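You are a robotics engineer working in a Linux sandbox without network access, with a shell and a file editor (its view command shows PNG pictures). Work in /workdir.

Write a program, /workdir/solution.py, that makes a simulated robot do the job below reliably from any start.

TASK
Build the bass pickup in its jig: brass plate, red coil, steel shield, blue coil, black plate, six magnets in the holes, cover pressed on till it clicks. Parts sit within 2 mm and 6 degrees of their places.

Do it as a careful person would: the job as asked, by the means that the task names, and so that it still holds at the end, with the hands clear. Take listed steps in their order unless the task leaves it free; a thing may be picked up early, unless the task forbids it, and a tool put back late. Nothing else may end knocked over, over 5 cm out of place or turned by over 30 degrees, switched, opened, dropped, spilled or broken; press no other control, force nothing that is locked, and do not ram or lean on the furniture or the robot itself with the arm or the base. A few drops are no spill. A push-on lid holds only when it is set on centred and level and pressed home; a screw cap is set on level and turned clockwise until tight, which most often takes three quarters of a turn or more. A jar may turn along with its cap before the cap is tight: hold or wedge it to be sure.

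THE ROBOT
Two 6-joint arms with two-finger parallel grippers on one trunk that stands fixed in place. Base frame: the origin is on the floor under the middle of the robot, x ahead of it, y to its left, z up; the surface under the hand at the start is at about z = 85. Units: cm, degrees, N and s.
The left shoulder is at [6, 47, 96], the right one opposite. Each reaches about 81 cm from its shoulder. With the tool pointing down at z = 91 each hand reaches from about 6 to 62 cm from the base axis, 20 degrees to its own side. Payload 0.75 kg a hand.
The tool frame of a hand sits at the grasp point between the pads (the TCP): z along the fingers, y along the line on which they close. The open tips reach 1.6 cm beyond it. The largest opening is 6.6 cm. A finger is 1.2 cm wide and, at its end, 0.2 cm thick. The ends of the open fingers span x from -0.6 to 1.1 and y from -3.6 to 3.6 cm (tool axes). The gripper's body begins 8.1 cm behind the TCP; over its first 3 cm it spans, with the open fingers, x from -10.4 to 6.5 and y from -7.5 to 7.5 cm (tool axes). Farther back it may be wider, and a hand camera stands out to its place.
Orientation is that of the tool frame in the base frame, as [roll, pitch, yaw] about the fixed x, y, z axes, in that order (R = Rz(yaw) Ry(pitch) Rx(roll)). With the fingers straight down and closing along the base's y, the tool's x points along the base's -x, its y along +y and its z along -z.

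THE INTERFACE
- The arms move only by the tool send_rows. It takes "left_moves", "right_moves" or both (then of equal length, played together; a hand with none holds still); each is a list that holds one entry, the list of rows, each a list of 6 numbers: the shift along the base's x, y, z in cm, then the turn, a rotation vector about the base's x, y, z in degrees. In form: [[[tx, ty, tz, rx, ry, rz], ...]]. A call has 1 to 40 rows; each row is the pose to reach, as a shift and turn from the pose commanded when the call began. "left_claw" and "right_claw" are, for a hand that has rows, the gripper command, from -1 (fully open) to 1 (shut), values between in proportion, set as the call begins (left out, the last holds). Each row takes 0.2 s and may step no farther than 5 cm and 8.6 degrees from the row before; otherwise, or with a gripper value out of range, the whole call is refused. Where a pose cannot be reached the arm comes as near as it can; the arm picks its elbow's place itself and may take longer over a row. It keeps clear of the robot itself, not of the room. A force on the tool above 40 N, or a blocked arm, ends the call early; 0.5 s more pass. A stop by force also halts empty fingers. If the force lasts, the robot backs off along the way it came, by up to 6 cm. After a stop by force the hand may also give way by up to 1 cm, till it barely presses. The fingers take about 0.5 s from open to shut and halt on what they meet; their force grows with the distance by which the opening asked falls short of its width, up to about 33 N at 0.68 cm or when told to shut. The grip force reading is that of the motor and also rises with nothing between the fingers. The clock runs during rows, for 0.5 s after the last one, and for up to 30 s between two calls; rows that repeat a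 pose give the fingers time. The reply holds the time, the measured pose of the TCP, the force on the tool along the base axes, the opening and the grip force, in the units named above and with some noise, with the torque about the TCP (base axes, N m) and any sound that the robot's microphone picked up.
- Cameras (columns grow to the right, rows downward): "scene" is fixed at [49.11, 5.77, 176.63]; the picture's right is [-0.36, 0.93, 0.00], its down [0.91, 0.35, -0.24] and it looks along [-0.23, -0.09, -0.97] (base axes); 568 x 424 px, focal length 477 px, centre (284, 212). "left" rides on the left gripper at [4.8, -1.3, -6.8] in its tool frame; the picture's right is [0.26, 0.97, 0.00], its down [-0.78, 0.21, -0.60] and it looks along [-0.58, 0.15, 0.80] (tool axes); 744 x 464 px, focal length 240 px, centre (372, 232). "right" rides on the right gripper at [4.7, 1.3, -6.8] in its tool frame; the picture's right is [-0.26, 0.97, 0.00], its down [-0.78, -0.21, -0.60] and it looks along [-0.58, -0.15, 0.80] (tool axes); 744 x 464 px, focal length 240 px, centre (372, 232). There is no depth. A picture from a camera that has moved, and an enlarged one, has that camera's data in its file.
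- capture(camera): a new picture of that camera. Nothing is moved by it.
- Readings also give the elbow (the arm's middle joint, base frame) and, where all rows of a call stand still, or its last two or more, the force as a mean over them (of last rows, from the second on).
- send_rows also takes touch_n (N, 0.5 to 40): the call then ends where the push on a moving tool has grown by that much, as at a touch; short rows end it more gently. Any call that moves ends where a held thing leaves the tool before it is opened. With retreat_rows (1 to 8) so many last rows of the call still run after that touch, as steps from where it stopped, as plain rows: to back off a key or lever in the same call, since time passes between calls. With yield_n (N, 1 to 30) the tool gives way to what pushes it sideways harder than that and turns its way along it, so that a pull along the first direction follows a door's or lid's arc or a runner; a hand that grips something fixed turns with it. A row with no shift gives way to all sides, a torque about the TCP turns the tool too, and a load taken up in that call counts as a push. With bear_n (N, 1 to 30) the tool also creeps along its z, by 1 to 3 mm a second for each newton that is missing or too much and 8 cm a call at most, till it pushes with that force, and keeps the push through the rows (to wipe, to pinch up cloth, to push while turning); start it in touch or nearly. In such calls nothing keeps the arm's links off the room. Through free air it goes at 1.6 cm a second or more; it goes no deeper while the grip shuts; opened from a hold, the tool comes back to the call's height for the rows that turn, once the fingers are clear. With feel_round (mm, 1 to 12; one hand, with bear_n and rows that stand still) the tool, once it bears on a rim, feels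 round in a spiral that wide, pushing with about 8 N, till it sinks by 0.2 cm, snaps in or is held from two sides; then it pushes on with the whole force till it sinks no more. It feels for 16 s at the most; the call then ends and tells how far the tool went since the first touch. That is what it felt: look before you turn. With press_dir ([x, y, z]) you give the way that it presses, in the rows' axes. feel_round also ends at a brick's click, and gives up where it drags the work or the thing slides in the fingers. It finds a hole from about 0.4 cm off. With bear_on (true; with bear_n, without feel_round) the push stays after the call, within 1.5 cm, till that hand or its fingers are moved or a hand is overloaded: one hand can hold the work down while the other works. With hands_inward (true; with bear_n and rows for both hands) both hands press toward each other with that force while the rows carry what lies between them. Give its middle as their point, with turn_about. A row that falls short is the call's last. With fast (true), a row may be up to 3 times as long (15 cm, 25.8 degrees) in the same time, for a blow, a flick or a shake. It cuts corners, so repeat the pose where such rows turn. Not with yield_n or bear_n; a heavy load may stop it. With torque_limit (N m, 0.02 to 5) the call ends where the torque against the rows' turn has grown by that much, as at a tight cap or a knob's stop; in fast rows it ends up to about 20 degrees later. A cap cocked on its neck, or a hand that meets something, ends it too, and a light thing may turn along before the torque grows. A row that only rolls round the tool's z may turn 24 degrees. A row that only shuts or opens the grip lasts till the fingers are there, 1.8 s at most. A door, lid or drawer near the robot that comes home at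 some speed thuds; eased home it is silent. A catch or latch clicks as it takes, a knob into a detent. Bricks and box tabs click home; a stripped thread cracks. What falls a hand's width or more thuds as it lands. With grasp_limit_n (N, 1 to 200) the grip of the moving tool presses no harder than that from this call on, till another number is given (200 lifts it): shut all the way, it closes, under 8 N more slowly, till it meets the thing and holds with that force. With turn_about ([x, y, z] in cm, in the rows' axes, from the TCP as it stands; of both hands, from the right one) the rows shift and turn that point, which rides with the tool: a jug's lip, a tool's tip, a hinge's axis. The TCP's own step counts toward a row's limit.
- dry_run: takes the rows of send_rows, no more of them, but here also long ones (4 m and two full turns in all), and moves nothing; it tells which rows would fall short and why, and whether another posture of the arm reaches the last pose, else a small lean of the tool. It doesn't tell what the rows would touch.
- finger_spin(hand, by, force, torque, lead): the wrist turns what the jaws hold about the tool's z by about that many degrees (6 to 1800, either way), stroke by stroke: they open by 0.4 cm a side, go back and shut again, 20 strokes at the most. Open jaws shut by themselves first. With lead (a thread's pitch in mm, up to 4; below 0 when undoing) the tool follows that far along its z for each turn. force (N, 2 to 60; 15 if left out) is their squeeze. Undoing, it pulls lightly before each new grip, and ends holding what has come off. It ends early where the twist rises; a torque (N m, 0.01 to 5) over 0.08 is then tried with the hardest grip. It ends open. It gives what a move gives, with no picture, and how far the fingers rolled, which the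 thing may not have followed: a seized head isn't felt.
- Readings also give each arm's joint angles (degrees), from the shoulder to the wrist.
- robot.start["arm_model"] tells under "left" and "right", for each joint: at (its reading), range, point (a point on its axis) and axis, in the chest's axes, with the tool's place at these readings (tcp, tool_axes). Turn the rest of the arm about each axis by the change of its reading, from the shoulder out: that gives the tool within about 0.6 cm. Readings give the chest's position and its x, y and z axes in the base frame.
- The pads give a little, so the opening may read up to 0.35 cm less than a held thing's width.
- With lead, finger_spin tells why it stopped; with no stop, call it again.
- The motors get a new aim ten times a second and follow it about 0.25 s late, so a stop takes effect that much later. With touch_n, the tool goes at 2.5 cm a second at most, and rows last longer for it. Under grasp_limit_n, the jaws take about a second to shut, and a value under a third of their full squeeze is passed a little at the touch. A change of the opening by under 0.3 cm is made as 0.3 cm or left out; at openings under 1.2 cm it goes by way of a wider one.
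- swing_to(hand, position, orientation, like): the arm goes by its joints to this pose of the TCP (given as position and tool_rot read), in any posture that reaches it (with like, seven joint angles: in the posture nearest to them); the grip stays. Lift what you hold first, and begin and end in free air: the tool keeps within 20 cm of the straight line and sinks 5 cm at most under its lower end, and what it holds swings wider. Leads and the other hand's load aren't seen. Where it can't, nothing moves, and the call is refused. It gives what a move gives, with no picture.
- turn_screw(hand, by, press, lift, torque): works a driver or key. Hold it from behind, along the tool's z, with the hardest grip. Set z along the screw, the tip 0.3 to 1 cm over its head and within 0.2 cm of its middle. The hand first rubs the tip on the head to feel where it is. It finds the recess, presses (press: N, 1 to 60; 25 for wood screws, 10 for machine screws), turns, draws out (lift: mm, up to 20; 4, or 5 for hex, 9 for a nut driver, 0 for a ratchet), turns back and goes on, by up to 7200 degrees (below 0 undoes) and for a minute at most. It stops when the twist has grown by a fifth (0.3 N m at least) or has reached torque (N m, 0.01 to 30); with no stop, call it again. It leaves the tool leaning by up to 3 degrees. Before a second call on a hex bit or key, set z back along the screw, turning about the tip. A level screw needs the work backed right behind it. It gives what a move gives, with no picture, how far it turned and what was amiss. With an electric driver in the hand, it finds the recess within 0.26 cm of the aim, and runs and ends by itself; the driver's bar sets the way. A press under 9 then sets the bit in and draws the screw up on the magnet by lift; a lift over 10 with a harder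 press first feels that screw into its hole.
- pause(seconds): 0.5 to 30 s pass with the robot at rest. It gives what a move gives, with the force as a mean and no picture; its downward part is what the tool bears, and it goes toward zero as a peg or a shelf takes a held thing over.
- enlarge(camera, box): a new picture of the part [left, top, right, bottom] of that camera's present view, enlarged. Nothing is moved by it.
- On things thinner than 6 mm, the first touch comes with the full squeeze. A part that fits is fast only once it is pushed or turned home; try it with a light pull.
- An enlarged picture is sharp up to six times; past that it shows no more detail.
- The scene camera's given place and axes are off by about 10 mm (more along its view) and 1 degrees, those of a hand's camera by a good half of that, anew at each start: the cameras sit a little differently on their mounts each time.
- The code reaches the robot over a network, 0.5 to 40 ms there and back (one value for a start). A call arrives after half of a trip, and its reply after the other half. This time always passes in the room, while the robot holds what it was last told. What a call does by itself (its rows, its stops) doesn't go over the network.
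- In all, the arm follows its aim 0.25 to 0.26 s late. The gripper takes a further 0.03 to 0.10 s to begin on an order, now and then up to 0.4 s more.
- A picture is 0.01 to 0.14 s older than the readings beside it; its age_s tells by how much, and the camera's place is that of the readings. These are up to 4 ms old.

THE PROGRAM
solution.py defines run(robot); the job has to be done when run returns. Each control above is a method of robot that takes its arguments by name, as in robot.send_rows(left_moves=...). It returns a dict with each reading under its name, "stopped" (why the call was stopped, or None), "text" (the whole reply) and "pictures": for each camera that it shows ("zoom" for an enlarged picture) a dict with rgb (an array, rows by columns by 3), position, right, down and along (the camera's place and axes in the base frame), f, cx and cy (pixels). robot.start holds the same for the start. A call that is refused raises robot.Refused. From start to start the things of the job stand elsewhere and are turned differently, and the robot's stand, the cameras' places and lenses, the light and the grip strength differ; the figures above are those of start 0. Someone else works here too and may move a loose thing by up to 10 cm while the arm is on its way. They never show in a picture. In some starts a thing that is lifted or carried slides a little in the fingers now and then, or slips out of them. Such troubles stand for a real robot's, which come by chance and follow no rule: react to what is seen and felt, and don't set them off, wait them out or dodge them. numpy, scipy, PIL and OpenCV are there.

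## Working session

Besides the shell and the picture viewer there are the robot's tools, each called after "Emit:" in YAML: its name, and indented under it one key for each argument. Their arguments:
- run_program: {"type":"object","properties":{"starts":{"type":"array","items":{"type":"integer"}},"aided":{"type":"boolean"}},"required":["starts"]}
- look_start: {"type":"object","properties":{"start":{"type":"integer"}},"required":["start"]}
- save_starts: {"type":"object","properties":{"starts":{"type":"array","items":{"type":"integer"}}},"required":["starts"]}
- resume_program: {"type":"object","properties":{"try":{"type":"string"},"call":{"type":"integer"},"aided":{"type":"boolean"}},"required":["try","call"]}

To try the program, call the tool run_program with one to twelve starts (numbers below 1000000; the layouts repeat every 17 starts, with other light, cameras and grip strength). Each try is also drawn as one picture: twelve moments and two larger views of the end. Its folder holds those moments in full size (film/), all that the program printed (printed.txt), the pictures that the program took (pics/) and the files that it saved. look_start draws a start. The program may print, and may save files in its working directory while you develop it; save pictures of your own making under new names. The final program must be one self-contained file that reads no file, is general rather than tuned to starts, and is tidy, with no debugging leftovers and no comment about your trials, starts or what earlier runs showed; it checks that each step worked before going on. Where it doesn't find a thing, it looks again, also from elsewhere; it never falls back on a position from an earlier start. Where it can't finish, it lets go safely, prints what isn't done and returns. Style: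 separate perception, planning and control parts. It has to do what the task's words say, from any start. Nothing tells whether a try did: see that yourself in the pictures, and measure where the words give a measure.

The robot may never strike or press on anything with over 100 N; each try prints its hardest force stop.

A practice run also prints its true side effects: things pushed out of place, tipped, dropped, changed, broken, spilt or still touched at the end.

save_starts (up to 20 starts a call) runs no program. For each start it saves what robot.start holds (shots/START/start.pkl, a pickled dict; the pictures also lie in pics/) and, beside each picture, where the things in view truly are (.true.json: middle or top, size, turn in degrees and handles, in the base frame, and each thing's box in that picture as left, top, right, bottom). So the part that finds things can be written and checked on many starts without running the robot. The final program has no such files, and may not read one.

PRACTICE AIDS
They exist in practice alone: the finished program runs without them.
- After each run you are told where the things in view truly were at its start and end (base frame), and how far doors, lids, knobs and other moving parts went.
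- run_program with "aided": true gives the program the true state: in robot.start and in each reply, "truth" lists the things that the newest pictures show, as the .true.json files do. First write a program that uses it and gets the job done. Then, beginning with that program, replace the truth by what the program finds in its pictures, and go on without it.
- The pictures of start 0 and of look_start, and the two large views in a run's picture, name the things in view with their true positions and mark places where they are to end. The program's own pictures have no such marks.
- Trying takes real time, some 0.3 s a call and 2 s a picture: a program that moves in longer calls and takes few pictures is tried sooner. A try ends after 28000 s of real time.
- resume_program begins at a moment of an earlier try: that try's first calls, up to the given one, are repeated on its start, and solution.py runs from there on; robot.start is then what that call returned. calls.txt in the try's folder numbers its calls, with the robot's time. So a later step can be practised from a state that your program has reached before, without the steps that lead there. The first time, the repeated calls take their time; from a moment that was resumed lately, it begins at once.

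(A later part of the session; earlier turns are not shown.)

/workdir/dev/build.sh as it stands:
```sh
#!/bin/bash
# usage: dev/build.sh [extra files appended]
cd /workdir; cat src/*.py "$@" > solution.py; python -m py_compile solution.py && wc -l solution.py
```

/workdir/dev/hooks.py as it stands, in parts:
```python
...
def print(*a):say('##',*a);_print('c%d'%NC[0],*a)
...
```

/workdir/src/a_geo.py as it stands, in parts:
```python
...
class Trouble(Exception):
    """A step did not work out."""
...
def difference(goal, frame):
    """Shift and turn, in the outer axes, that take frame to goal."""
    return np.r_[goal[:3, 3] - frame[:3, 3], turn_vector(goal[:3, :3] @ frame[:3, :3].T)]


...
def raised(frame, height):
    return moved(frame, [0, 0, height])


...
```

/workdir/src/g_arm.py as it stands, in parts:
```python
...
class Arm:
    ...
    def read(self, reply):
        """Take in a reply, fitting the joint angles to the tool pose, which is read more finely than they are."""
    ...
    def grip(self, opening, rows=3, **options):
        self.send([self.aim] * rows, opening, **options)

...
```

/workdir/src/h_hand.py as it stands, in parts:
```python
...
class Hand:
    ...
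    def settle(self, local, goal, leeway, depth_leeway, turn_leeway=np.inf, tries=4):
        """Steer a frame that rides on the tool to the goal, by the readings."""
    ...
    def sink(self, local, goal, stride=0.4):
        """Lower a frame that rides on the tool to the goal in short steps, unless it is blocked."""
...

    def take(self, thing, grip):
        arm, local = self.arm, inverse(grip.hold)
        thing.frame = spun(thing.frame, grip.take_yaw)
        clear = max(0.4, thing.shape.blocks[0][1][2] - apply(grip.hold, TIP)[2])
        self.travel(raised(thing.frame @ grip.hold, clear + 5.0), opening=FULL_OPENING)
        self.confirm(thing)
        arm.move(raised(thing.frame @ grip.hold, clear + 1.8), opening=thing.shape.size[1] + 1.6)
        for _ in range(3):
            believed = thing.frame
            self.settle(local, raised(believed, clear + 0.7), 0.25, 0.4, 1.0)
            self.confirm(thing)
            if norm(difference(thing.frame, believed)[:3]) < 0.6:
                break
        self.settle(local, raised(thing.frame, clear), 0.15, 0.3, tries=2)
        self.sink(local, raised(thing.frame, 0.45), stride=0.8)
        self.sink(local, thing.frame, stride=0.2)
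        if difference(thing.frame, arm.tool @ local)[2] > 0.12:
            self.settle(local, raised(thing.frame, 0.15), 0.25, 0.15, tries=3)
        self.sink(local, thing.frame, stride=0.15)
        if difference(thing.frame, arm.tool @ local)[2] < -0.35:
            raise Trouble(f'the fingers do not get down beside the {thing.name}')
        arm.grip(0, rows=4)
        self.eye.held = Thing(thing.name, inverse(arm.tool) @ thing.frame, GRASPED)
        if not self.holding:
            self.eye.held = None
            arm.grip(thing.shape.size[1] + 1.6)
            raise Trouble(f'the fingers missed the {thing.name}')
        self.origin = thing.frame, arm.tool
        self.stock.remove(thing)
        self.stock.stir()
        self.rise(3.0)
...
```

```bash
cd /workdir && for s in 130 135; do echo == $s; cat runs/030_start$s/printed.txt | cut -c1-220 | tail -20; grep -n -A45 DROP runs/030_start$s/trace.txt | cut -c1-230 | head -70; done
```

```text
== 130
c58 Trying again, as the right hand was stopped: stopped in row 6 (right hand): the held thing left the tool; the commanded pose is now the measured one.
c99 Trying again, as the red coil is not where it was.
c170 Trying again, as dropped steel shield.
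c196 Trying again, as the left hand was stopped: stopped in row 2 (left hand): the force on the tool passed its limit at 44 N (the readings are from after the stop); the commanded pose is now the measured one.
c208 Trying again, as the left hand was stopped: stopped in row 2 (left hand): the force on the tool passed its limit at 45 N (the readings are from after the stop); the commanded pose is now the measured one.
c219 Trying again, as the left hand was stopped: stopped in row 2 (left hand): the force on the tool passed its limit at 45 N (the readings are from after the stop); the commanded pose is now the measured one.
c231 Trying again, as the left hand was stopped: stopped in row 2 (left hand): the force on the tool passed its limit at 45 N (the readings are from after the stop); the commanded pose is now the measured one.
c231 Giving up, as 5 attempts at one step failed. Not done: steel shield, blue coil, black plate, magnet, magnet, magnet, magnet, magnet, magnet, cover, pressing the cover home.
 bra:DH red:DH!!!! red:o ste:DA
21:DROP brass plate high [31.71  7.12 89.88] [([29.6, 9.0, 87.8], [86.4, 89.3], -90.0)]
22-  L8 c42 l ok=1 d=[-0.    0.03 -0.02  0.15  0.17  0.02] jig:648/88 bra:832/82 moved [ 0.06  0.01  0.   -0.21 -0.6   0.01]
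23-=> inspect True [ 0.04  0.02  0.   -0.   -0.    0.05]
24-== take red coil right tilt 14 c45 t=78
25-  L9 c47 r ok=1 d=[-0.03  0.07 -0.12 -0.02  0.12  0.1 ] red:1632/90 moved [ 0.01  0.01  0.   -0.    0.    0.05]
26-  settle 0.25 n=1 [ 0.   -0.13 -0.19  0.54 -0.2   0.2 ] 
27-  L10 c50 r ok=1 d=[-0.02  0.02  0.    0.01 -0.09  0.1 ] red:1942/86 moved [ 0.01 -0.01 -0.   -0.    0.   -0.05]
28-  settle 0.15 n=1 [-0.12  0.06 -0.05  0.34 -0.06 -0.02] 
29-  sink n=1 [ 0.03  0.06  0.17  0.35 -0.01  0.28] 
30-  sink n=4 [-0.04 -0.01 -0.    0.08  0.19  0.25] 
31-  sink n=0 [-0.04 -0.01 -0.    0.08  0.19  0.25] 
32-  shut: opening 2.58 force 33.2
33-  !! c58  stopped in row 6 (right hand): the held thing left the tool; the commanded pose is now the measured one stopped in row 6 (right hand): the held thing left the tool; the commanded pose is now the measured one
34-## Trying again, as the right hand was stopped: stopped in row 6 (right hand): the held thing left the tool; the commanded pose is now the measured one.
35-== survey c60 t=98
36-  L11 c64 l ok=1 d=[-0.12 -0.07 -0.03  0.05  0.09 -0.07] jig:501/89
37-  L12 c66 l ok=1 d=[ 0.01 -0.02  0.04  0.11 -0.08  0.08] jig:551/92
38-  L13 c69 r ok=1 d=[ 0.04 -0.05  0.1   0.19  0.05 -0.13] jig:715/92
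39-  L14 c71 r ok=1 d=[-0.02  0.03 -0.06 -0.07  0.05  0.13] jig:515/98
40-  unproven [] views 4
41-  stock jig[31.7  7.  85. ] cov[44.  20.9 86.3] blu[44.2 14.2 86.3] bla[44.5  1.2 86.3] ste[ 45.  -11.2  86.3] mag[ 30.9 -10.3  85. ] red[44.4 -5.1 86.3] [np.float64(0.47), np.float64(1.78)]
42-== take red coil right tilt 16 c71 t=119
43-  L15 c73 r ok=1 d=[-0.03 -0.   -0.07 -0.06  0.07  0.1 ] red:1630/87 moved [ 0.    0.02  0.   -0.    0.   -0.  ]
44-  settle 0.25 n=1 [-0.09 -0.12 -0.18 -0.12  0.14 -0.45] 
45-  L16 c76 r ok=1 d=[ 0.01  0.05 -0.01  0.07 -0.13  0.09] red:1937/86 moved [ 0.   -0.01  0.   -0.    0.   -0.02]
46-  settle 0.15 n=1 [-0.05  0.03  0.   -0.17  0.3  -0.4 ] 
47-  sink n=1 [ 0.07 -0.01  0.08 -0.13  0.22 -0.18] 
48-  sink n=2 [ 0.01  0.08  0.11  0.27  0.02 -0.16] 
49-  sink n=0 [ 0.01  0.08  0.11  0.27  0.02 -0.16] 
50-  shut: opening 2.58 force 33.2
51-== insert   c82 t=133
52-  L17 c85 r ok=1 d=[ 0.04 -0.04 -0.03 -0.29 -0.14  0.  ] jig:411/91 held 1720/89 [-0.04  0.   -0.03 -0.23  0.2  -0.08]
53:DROP red coil high [31.63  6.94 92.01] [([23.4, 9.1, 85.5], [85.0, 86.0], 79.0)]
54-  L18 c91 r ok=1 d=[-0.    0.01  0.1   0.08 -0.    0.01] jig:501/94 red:1612/16 moved [0. 0. 0. 0. 0. 0.]
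55-  closer red coil 1612/16 [0. 0. 0. 0. 0. 0.]
56-=> inspect False [0. 0. 0. 0. 0. 0.]
57-  L19 c95 r ok=1 d=[ 0.01 -0.03 -0.01 -0.1  -0.02  0.07] jig:556/93 red:1570/17 moved [0. 0. 0. 0. 0. 0.]
58-  closer red coil 1570/17 [0. 0. 0. 0. 0. 0.]
59-=> inspect False [0. 0. 0. 0. 0. 0.]
60-  L20 c97 r ok=1 d=[ 0.01  0.05  0.01  0.01 -0.12 -0.03] jig:486/95 red:1290/24 moved [0. 0. 0. 0. 0. 0.]
61-  closer red coil 1290/24 [0. 0. 0. 0. 0. 0.]
62-=> inspect False [0. 0. 0. 0. 0. 0.]
63-  L21 c99 r ok=1 d=[-0.01 -0.01 -0.03 -0.2  -0.02  0.02] jig:655/91 red:1180/20 moved [0. 0. 0. 0. 0. 0.]
64-  closer red coil 1180/20 [0. 0. 0. 0. 0. 0.]
65-=> inspect False [0. 0. 0. 0. 0. 0.]
66-## Trying again, as the red coil is not where it was.
67-== survey c99 t=159
68-  L22 c103 l ok=1 d=[-0.08 -0.05 -0.03  0.02  0.05 -0.04] jig:499/87 red:392/13
69-  L23 c105 l ok=1 d=[ 0.04 -0.01  0.02  0.1  -0.08  0.08] jig:541/92
70-  L24 c108 r ok=1 d=[ 0.02 -0.03  0.09  0.23  0.16 -0.13] jig:590/92
71-  L25 c110 r ok=1 d=[-0.01  0.03 -0.06  0.01  0.01  0.09] jig:512/98 mag:112/58
72-  L26 c112 r ok=1 d=[ 0.01 -0.06 -0.07 -0.14  0.09  0.06] 
73-  L27 c114 r ok=1 d=[0.11 0.07 0.15 0.31 0.33 0.01] jig:644/91 red:1420/27 bra:404/55
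74-  unproven [] views 6
75-  stock jig[31.7  7.  85. ] cov[44.  20.9 86.3] blu[44.2 14.2 86.3] bla[44.6  1.2 86.3] ste[ 45.  -11.2  86.3] mag[ 30.9 -10.3  85. ] red[25.6  7.2 85. ] [np.float64(0.43), np.float64(1.74)]
76-== take red coil left tilt 0 c115 t=198
77-  L28 c117 l ok=1 d=[ 0.06  0.15 -0.12  0.55 -0.33  0.09] jig:717/84 red:1535/85 moved [-0.02 -0.07  0.    0.   -0.    0.03]
78-  settle 0.25 n=1 [-0.06 -0.03  0.05 -0.12 -0.07  0.4 ] 
79-  L29 c120 l ok=1 d=[ 0.07  0.05 -0.03 -0.06 -0.45  0.07] jig:636/91 red:2052/85 bra:896/52 moved [ 0.01  0.03  0.    0.   -0.   -0.06]
80-  settle 0.15 n=2 [-0.05 -0.11  0.17 -0.09 -0.11  0.46] 
81-  sink n=1 [-0.03 -0.09  0.06 -0.26 -0.2   0.47] 
82-  sink n=5 [ 0.09  0.18 -0.    0.88 -0.11  0.61] 
83-  sink n=0 [ 0.09  0.18 -0.    0.88 -0.11  0.61] 
84-  shut: opening 2.58 force 33.3
85-== insert   c130 t=217
86-  L30 c133 l ok=1 d=[ 0.03 -0.    0.1   0.11  0.22 -0.02] jig:318/88 held 2052/91 [-0.02  0.03  0.01 -0.27  0.12  0.28]
87-  L31 c135 l ok=1 d=[-0.01  0.02 -0.05  0.04  0.08 -0.01] jig:201/92 held 2055/96 [-0.    0.    0.   -0.02  0.    0.01]
88-  settle 0.25 n=1 [-0.06 -0.16 -0.19 -0.47  0.1   0.01] 
89-  settle 0.15 n=1 [-0.01  0.15  0.04 -0.34  0.15  0.28] 
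90-  L32 c138 l ok=1 d=[0.02 0.03 0.01 0.08 0.05 0.04] jig:422/92 held 2057/97 [-0.   -0.    0.    0.02 -0.04 -0.  ]
== 135
c123 Trying again, as the steel shield is not where it was.
c150 Trying again, as the left hand was stopped: stopped in row 2 (left hand): the force on the tool passed its limit at 45 N (the readings are from after the stop); the commanded pose is now the measured one.
c164 Trying again, as the left hand was stopped: stopped in row 2 (left hand): the force on the tool passed its limit at 42 N (the readings are from after the stop); the commanded pose is now the measured one.
c177 Trying again, as the left hand was stopped: stopped in row 2 (left hand): the force on the tool passed its limit at 46 N (the readings are from after the stop); the commanded pose is now the measured one.
c190 Trying again, as the left hand was stopped: stopped in row 2 (left hand): the force on the tool passed its limit at 45 N (the readings are from after the stop); the commanded pose is now the measured one.
c190 Giving up, as 5 attempts at one step failed. Not done: steel shield, blue coil, black plate, magnet, magnet, magnet, magnet, magnet, magnet, cover, pressing the cover home.
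 bra:DL red:o ste:DH!!!!
25:DROP brass plate low [33.94  3.94 87.34] [([34.6, 4.0, 87.8], [86.4, 89.3], -90.0)]
26-  L10 c51 l ok=1 d=[-0.01 -0.01 -0.    0.03  0.01 -0.01] jig:607/86 bra:928/73 moved [ 0.04  0.02 -0.05  0.82 -0.16  0.15]
27-=> inspect True [ 0.01 -0.04  0.    0.    0.   -0.13]
28-== take red coil right tilt 10 c54 t=86
29-  L11 c56 r ok=1 d=[-0.01 -0.02 -0.01  0.13  0.38  0.08] red:1610/84 moved [ 0.01  0.04 -0.    0.    0.    0.08]
30-  settle 0.25 n=1 [ 0.07 -0.13 -0.05  0.24 -0.19  0.17] 
31-  L12 c59 r ok=1 d=[ 0.01 -0.01 -0.02 -0.01 -0.06  0.04] red:1817/82 moved [-0.    0.    0.   -0.    0.    0.01]
32-  settle 0.15 n=1 [ 0.03  0.13  0.3   0.32  0.2  -0.04] 
33-  sink n=0 [ 0.03  0.13  0.13  0.32  0.2  -0.04] 
34-  sink n=3 [-0.01  0.03  0.07  0.36  0.12  0.01] 
35-  sink n=0 [-0.01  0.03  0.07  0.36  0.12  0.01] 
36-  shut: opening 2.57 force 32.8
37-== insert   c65 t=101
38-  L13 c68 r ok=1 d=[ 0.12 -0.04  0.01 -0.07  0.2  -0.04] jig:425/90 held 1455/85 [-0.04 -0.02 -0.01 -0.14  0.17 -0.06]
39-  L14 c70 r ok=1 d=[ 0.05 -0.01  0.03 -0.01  0.11  0.  ] jig:395/92 held 1467/82 [-0.01  0.   -0.   -0.14 -0.    0.03]
40-  settle 0.25 n=1 [ 0.04  0.03  0.26  0.13 -0.01 -0.07] 
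41-  settle 0.15 n=2 [-0.05 -0.02  0.09 -0.31  0.25 -0.35] 
42-  L15 c74 r ok=1 d=[ 0.04  0.    0.    0.1   0.12 -0.  ] jig:394/95 held 1467/83 [-0.    0.   -0.   -0.02 -0.01  0.01]
43-  settle 0.05 n=7 [-0.09 -0.13 -0.16 -0.8   0.25 -0.29] 
44-  sink n=4 [ 0.   -0.02  0.01 -0.79  0.34 -0.18] 
45-  L16 c86 r ok=1 d=[-0.   -0.    0.04  0.03  0.05 -0.05] jig:566/94 bra:110/49 held 1467/87 [-0.    0.    0.   -0.02 -0.03  0.02]
46-=> enter [ 0.12 -0.07] 
47-  sink n=5 [ 0.   -0.03 -0.03 -1.62  0.84  0.13] 
48-  L17 c93 r ok=1 d=[-0.02 -0.02  0.01  0.04  0.09  0.03] jig:666/91 red:1705/87 moved [-0.04 -0.01  0.01 -0.11  0.15 -0.03]
49-=> inspect True [-0.04  0.    0.   -0.   -0.   -0.01]
50-== take steel shield right tilt 10 c95 t=134
51-  L18 c97 r ok=1 d=[-0.06 -0.02 -0.13  0.14  0.08  0.14] ste:570/90 moved [ 0.02  0.01  0.   -0.   -0.    0.08]
52-  settle 0.25 n=1 [ 0.04  0.03  0.13  0.53 -0.16  0.38] 
53-  L19 c100 r ok=1 d=[-0.01  0.03 -0.03 -0.   -0.   -0.01] ste:647/91 moved [-0.02  0.02  0.   -0.    0.    0.03]
54-  settle 0.15 n=2 [-0.09 -0.1  -0.06  0.37 -0.08  0.51] 
55-  sink n=0 [-0.09 -0.1  -0.01  0.37 -0.08  0.51] 
56-  sink n=2 [ 0.01 -0.03 -0.02  0.32 -0.05  0.55] 
57-  sink n=0 [ 0.01 -0.03 -0.02  0.32 -0.05  0.55] 
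58-  shut: opening 2.57 force 34.0
59-== insert   c106 t=149
60-  L20 c109 r ok=1 d=[ 0.16 -0.04  0.1  -0.22  0.39 -0.1 ] jig:439/85 held 507/83 [-0.03  0.02  0.05 -0.06 -0.22  0.51]
61:DROP steel shield high [33.63  3.52 91.33] [([29.9, 3.6, 85.1], [85.0, 85.2], 91.0)]
62-  L21 c115 r ok=1 d=[-0.04 -0.   -0.    0.08 -0.03 -0.02] jig:654/94 ste:577/68 moved [-0.14 -0.04 -0.13 -0.33 -0.13  0.02]
63-  closer steel shield 577/68 [0. 0. 0. 0. 0. 0.]
64-=> inspect False [-0.14 -0.04 -0.13 -0.33 -0.13  0.02]
65-  L22 c119 r ok=1 d=[ 0.01 -0.02 -0.    0.    0.02 -0.  ] jig:636/94 ste:0/0 moved [0. 0. 0. 0. 0. 0.]
66-  closer steel shield 0/0 [0. 0. 0. 0. 0. 0.]
67-=> inspect False [0. 0. 0. 0. 0. 0.]
68-  L23 c121 r ok=1 d=[ 0.02 -0.05  0.03  0.06  0.08 -0.02] jig:434/91 ste:385/66 moved [-0.05 -0.02 -0.14 -0.42 -0.22 -0.05]
69-  closer steel shield 385/66 [0. 0. 0. 0. 0. 0.]
70-=> inspect False [-0.05 -0.02 -0.14 -0.42 -0.22 -0.05]
71-  L24 c123 r ok=1 d=[ 0.02  0.01  0.01 -0.08 -0.02 -0.01] jig:618/91 ste:422/70 red:137/13 moved [-0.12 -0.07 -0.09 -0.5   0.08  0.04]
72-=> inspect False [-0.12 -0.07 -0.09 -0.5   0.08  0.04]
73-## Trying again, as the steel shield is not where it was.
74-== survey c123 t=173
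75-  L25 c127 l ok=1 d=[ 0.04 -0.05  0.01 -0.11  0.2   0.  ] jig:474/82
76-  L26 c129 l ok=1 d=[-0.01  0.    0.01  0.02  0.07 -0.11] jig:546/86
77-  L27 c132 r ok=1 d=[ 0.04 -0.01  0.02  0.08 -0.08 -0.08] jig:480/92
78-  L28 c134 r ok=1 d=[-0.02  0.04 -0.02  0.03  0.14  0.04] jig:456/98 mag:133/48 mag:125/59
79-  L29 c136 r ok=1 d=[-0.02 -0.   -0.04 -0.11  0.04 -0.01] 
80-  L30 c138 r ok=1 d=[ 0.07  0.    0.03  0.19 -0.14  0.01] jig:659/90 ste:230/13
81-  unproven [] views 6
82-  stock jig[33.9  3.9 85. ] cov[47.  15.6 86.3] blu[47.1  8.9 86.3] bla[47.4 -4.  86.3] mag[ 33.7 -15.4  85. ] ste[29.3  3.6 85. ] [np.float64(0.38), np.float64(1.07)]
83-== take steel shield left tilt 0 c139 t=212
84-  L31 c141 l ok=1 d=[ 0.06  0.02  0.03  0.25  0.05 -0.07] jig:831/89 ste:680/83 moved [ 0.01 -0.01  0.   -0.    0.   -0.06]
85-  settle 0.25 n=1 [-0.02  0.02 -0.21 -0.28 -0.09  0.13] 
86-  L32 c144 l ok=1 d=[-0.06 -0.   -0.01 -0.01 -0.15  0.01] jig:879/87 ste:795/83 moved [ 0.01  0.01  0.   -0.   -0.   -0.01]
87-  settle 0.15 n=1 [ 0.    0.05 -0.89  0.33  0.47  0.  ] B
88-  sink n=1 [-0.01  0.05 -0.81  0.89  0.75 -0.02] B
89-  sink n=3 [-0.04  0.07 -1.27  1.48  1.07 -0.24] B
90-  !! c150  stopped in row 2 (left hand): the force on the tool passed its limit at 45 N (the readings are from after the stop); the commanded pose is now the measured one stopped in row 2 (left hand): the force on the tool pass
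91-## Trying again, as the left hand was stopped: stopped in row 2 (left hand): the force on the tool passed its limit at 45 N (the readings are from after the stop); the commanded pose is now the measured one.
92-== take steel shield left tilt 0 c152 t=230
93-  L33 c154 l ok=1 d=[ 0.04 -0.01  0.02  0.05  0.08 -0.07] jig:777/88 ste:685/80 moved [-0.01 -0.01  0.   -0.    0.    0.  ]
94-  settle 0.25 n=1 [-0.08 -0.04 -0.2  -0.01  0.23 -0.33] 
```

```bash
cd /workdir && cat > dev/an48.py <<'E'
import glob,re
n=0;rows=[]
for f in sorted(glob.glob('runs/02[2-9]_*/trace.txt')):
    mode=None;k=0
    for l in open(f):
        if l.startswith('== take'):mode=l.strip();k=0;n+=1
        elif l.startswith('==') or 'shut:' in l or l.startswith('##'):mode=None
        elif mode and (l.strip().startswith('sink') or l.strip().startswith('settle')):
            k+=1
            if l.rstrip().endswith('B'):print(f.split('/')[1],mode,k,l.strip())
print(n)
E
python dev/an48.py | cut -c1-200 | tail -60; cat dev/hooks.py
```

```text
024_start80 == take steel shield right tilt 16 c190 t=290 4 sink n=6 [-0.08 -0.07 -0.08 -1.67  1.63 -0.33] B
024_start80 == take steel shield right tilt 16 c190 t=290 5 sink n=5 [-0.08 -0.09 -0.11 -2.14  2.04 -0.36] B
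024_start81 == take black plate right tilt 4 c239 t=372 4 sink n=6 [ 0.   -0.04 -0.14 -1.1   1.09 -0.52] B
024_start81 == take black plate right tilt 4 c239 t=372 5 sink n=4 [-0.04 -0.05 -0.14 -1.43  1.4  -0.52] B
024_start87 == take black plate right tilt 6 c222 t=333 5 settle 0.25 n=3 [-0.12 -0.05 -0.24  1.42  2.05 -0.19] B
025_start88 == take brass plate left tilt 0 c23 t=42 2 settle 0.15 n=2 [-0.07  0.17 -0.56  9.83  2.81 -1.01] B
025_start88 == take brass plate left tilt 0 c23 t=42 3 sink n=1 [-0.09  0.16 -0.54 10.22  3.26 -1.06] B
025_start88 == take brass plate left tilt 0 c23 t=42 4 sink n=3 [-0.11  0.15 -1.01 10.57  3.78 -1.08] B
025_start88 == take brass plate left tilt 0 c23 t=42 5 sink n=3 [-0.1   0.12 -1.05 10.96  4.11 -0.93] B
026_start88 == take brass plate left tilt 0 c23 t=42 3 sink n=5 [-0.01  0.09 -0.08  1.09  0.85  0.19] B
026_start88 == take brass plate left tilt 0 c23 t=42 4 sink n=3 [-0.03  0.09 -0.52  1.65  1.39  0.22] B
026_start88 == take brass plate left tilt 0 c23 t=42 5 sink n=3 [-0.06  0.09 -0.52  2.08  1.78  0.3 ] B
028_start119 == take red coil right tilt 8 c54 t=92 1 settle 0.25 n=1 [-0.06 -0.07 -0.62  0.4   0.13  0.61] B
743


# ---- dev hooks ----
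import pickle,os,time,re
np.set_printoptions(precision=2,suppress=True,linewidth=220)
LOG=[];NL=[0];TRUTH=[None];NC=[0];OUT=open('trace.txt','w');SUM=[]
def say(*a):OUT.write(' '.join(str(x) for x in a)+'\n');OUT.flush()
_print=print
def print(*a):say('##',*a);_print('c%d'%NC[0],*a)
_look=Eye.look
def look(self,things,focus=(),**k):
    pre=dict(loose=[t.loose for t in things],things=[(t.name,t.frame,t.doubt) for t in things],focus=[things.index(f) for f in focus if f in things],held=self.held and (self.held.name,self.held.frame,self.held.doubt),state=self.arm.calibration.state.copy(),cov=self.arm.calibration.covariance.copy(),mount=self.mount,side=self.arm.side,opening=self.arm.opening)
    was=self.arm.tool
    ok=_look(self,things,focus,**k);NL[0]+=1
    a=self.arm
    s='  L%d c%d %s ok=%d d=%s'%(NL[0],NC[0],a.side[0],ok,difference(a.tool,was))
    s+=' '+' '.join('%s:%d/%d'%(t.name[:3],t.seen,100*t.support) for t in things if t.seen>100 and(t.support<.6 or t.name=='jig' or t.name=='black plate' and not t.loose) or t in focus)
    if self.held:s+=' held %d/%d %s'%(self.held.seen,100*self.held.support,difference(self.held.frame,pre['held'][1]))
    for t in focus:
        if t in things:s+=' moved %s'%difference(t.frame,pre['things'][things.index(t)][1])
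    say(s)
    v=self.view
    pre.update(q=a.joints,n=NL[0],png=cv2.imencode('.png',v.rgb)[1],camera=v.camera,f=v.focal,c=v.centre,post=[(t.name,t.frame) for t in things],sup=[(t.seen,t.support) for t in things],postheld=self.held and self.held.frame,tool=a.tool,truth=TRUTH[0])
    pickle.dump(pre,open('look%03d.pkl'%NL[0],'wb'))
    return ok
Eye.look=look
_lc=Eye.look_closer
def lc(self,thing,*a):
    f=thing.frame;_lc(self,thing,*a);say('  closer',thing.name,'%d/%d'%(thing.seen,100*thing.support),difference(thing.frame,f))
Eye.look_closer=lc
_send=Arm.send
def send(self,aims,opening=None,**o):
    b=(self.aim.copy(),self.joints.copy(),self.lead.copy())
    try:_send(self,aims,opening,**o)
    finally:
        LOG.append(dict(side=self.side,before=b,aims=np.array(aims),q=self.joints,lead=self.lead,f=self.reading('force'),m=self.reading('torque'),t=self.reply['time'],text=self.reply['text'],c=NC[0]))
        x='|'.join(l for l in self.reply['text'].split('\n') if not l.startswith(('left_','right_','chest','time','left joints allow','right joints allow')))
        x=re.sub(r'stops so far: \d+, the hardest at \d+ N\|?','',x)
        if x or o:say('  !! c%d'%NC[0],o.get('bear_n',''),self.reply['stopped'],x)
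        if opening==0:say('  shut: opening %.2f force %.1f'%(self.opening,self.reading('grasp_force')))
Arm.send=send
def _steer(name):
    f=getattr(Hand,name)
    def g(self,local,goal,*a,**k):
        n=len(LOG);f(self,local,goal,*a,**k);say('  '+name,*a[:1],'n=%d'%(len(LOG)-n),difference(goal,self.arm.tool@local),'B'*int(self.arm.blocked))
    setattr(Hand,name,g)
_steer('settle');_steer('sink')
def _wrap(C,name,res=False):
    f=getattr(C,name)
    def g(self,*a,**k):
        if not res:say('==',name,*[x.name if isinstance(x,Thing) else '%s tilt %.0f'%(x.side,180-lean_of(x.hold)) if isinstance(x,Grip) else '' for x in a],'c%d t=%d'%(NC[0],LOG[-1]['t']))
        r=f(self,*a,**k)
        if res:say('=>',name,r,difference(a[0].frame,a[1]) if name=='inspect' else '')
        if name=='take':SUM.append(' '+a[0].name[:3]+':')
        if name=='enter':SUM.append('x' if r.max()>=.25 else 'o')
        if name=='wiggle':SUM.append('w')
        if name=='inspect' and not r:SUM.append('!')
        return r
    setattr(C,name,g)
for n in('take','insert','press','wiggle','put_back'):_wrap(Hand,n)
_wrap(Job,'survey');_wrap(Hand,'enter',True);_wrap(Job,'inspect',True)
_con=Stock.conclude
def con(self,sights):
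    say('  unproven',self.unproven,'views',len(sights));_con(self,sights)
    say('  stock',' '.join('%s%s'%(t.name[:3],t.frame[:3,3].round(1)) for t in self.named.values()),[round(brightness(sights,self.named[n]),2) for n in GREYS if n in self.named])
Stock.conclude=con
class Proxy:
    def __init__(s,r):s.r=r;s.start=r.start;s.Refused=r.Refused
    def __getattr__(s,n):
        def f(**k):
            o=getattr(s.r,n)(**k);NC[0]+=1
            if n=='capture':
                TRUTH[0]=o.get('truth')
                if NC[0]<3:say(list(o))
            return o
        return f
_run=run
def run(robot):
    try:_run(Proxy(robot))
    finally:pickle.dump(LOG,open('log.pkl','wb'));_print(''.join(SUM))
```

```bash
cd /workdir && python - <<'E'
p='src/h_hand.py';s=open(p).read()
old='''        self.settle(local, raised(thing.frame, clear), 0.15, 0.3, tries=2)
        self.sink(local, raised(thing.frame, 0.45), stride=0.8)
        self.sink(local, thing.frame, stride=0.2)
        if difference(thing.frame, arm.tool @ local)[2] > 0.12:
            self.settle(local, raised(thing.frame, 0.15), 0.25, 0.15, tries=3)
        self.sink(local, thing.frame, stride=0.15)
        if difference(thing.frame, arm.tool @ local)[2] < -0.35:
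            raise Trouble(f'the fingers do not get down beside the {thing.name}')
        arm.grip(0, rows=4)
'''
new='''        self.settle(local, raised(thing.frame, clear), 0.15, 0.3, tries=2)
        self.straddle(thing, local)
        arm.grip(0, rows=4)
'''
assert old in s
s=s.replace(old,new)
old='''    def take(self, thing, grip):
'''
new='''    def straddle(self, thing, local):
        """Lower the open fingers to both sides of a thing, without leaning on what may be in their way."""
        for height, stride in ((0.45, 0.8), (0.0, 0.2), (0.0, 0.15)):
            if difference(thing.frame, self.arm.tool @ local)[2] > 0.12:
                self.settle(local, raised(thing.frame, 0.15), 0.25, 0.15, tries=3)
            self.sink(local, raised(thing.frame, height), stride)
            if difference(thing.frame, self.arm.tool @ local)[2] < -height - 0.35:
                raise Trouble(f'the fingers do not get down beside the {thing.name}')

    def take(self, thing, grip):
'''
s=s.replace(old,new)
open(p,'w').write(s)
E
cat > dev/an49.py <<'E'
import glob,re
import numpy as np
rows={}
for f in sorted(glob.glob('runs/02[2-9]_*/trace.txt')):
    mode=None;k=0
    for l in open(f):
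        if l.startswith('== take'):mode=l.strip();k=0
        elif l.startswith('==') or 'shut:' in l or l.startswith('##'):mode=None
        elif mode and l.strip().startswith('sink'):
            k+=1
            z=float(re.findall(r'\[(.*)\]',l)[0].split()[2])
            rows.setdefault(k,[]).append(z)
            if z<-.25 or (k==1 and z>.45):print(f.split('/')[1],mode,k,l.strip())
for k,v in rows.items():print(k,len(v),np.percentile(v,[0,1,50,99,100]))
E
python dev/an49.py | cut -c1-200 | tail -40; dev/build.sh dev/hooks.py
```

```text
025_start88 == take brass plate left tilt 0 c23 t=42 1 sink n=1 [-0.09  0.16 -0.54 10.22  3.26 -1.06] B
025_start88 == take brass plate left tilt 0 c23 t=42 2 sink n=3 [-0.11  0.15 -1.01 10.57  3.78 -1.08] B
025_start88 == take brass plate left tilt 0 c23 t=42 3 sink n=3 [-0.1   0.12 -1.05 10.96  4.11 -0.93] B
026_start88 == take brass plate left tilt 0 c23 t=42 2 sink n=3 [-0.03  0.09 -0.52  1.65  1.39  0.22] B
026_start88 == take brass plate left tilt 0 c23 t=42 3 sink n=3 [-0.06  0.09 -0.52  2.08  1.78  0.3 ] B
1 619 [-0.54 -0.04  0.05  0.26  0.35]
2 619 [-1.01   -0.04    0.03    0.2382  0.32  ]
3 619 [-1.05 -0.04  0.02  0.13  0.19]
1910 solution.py
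```

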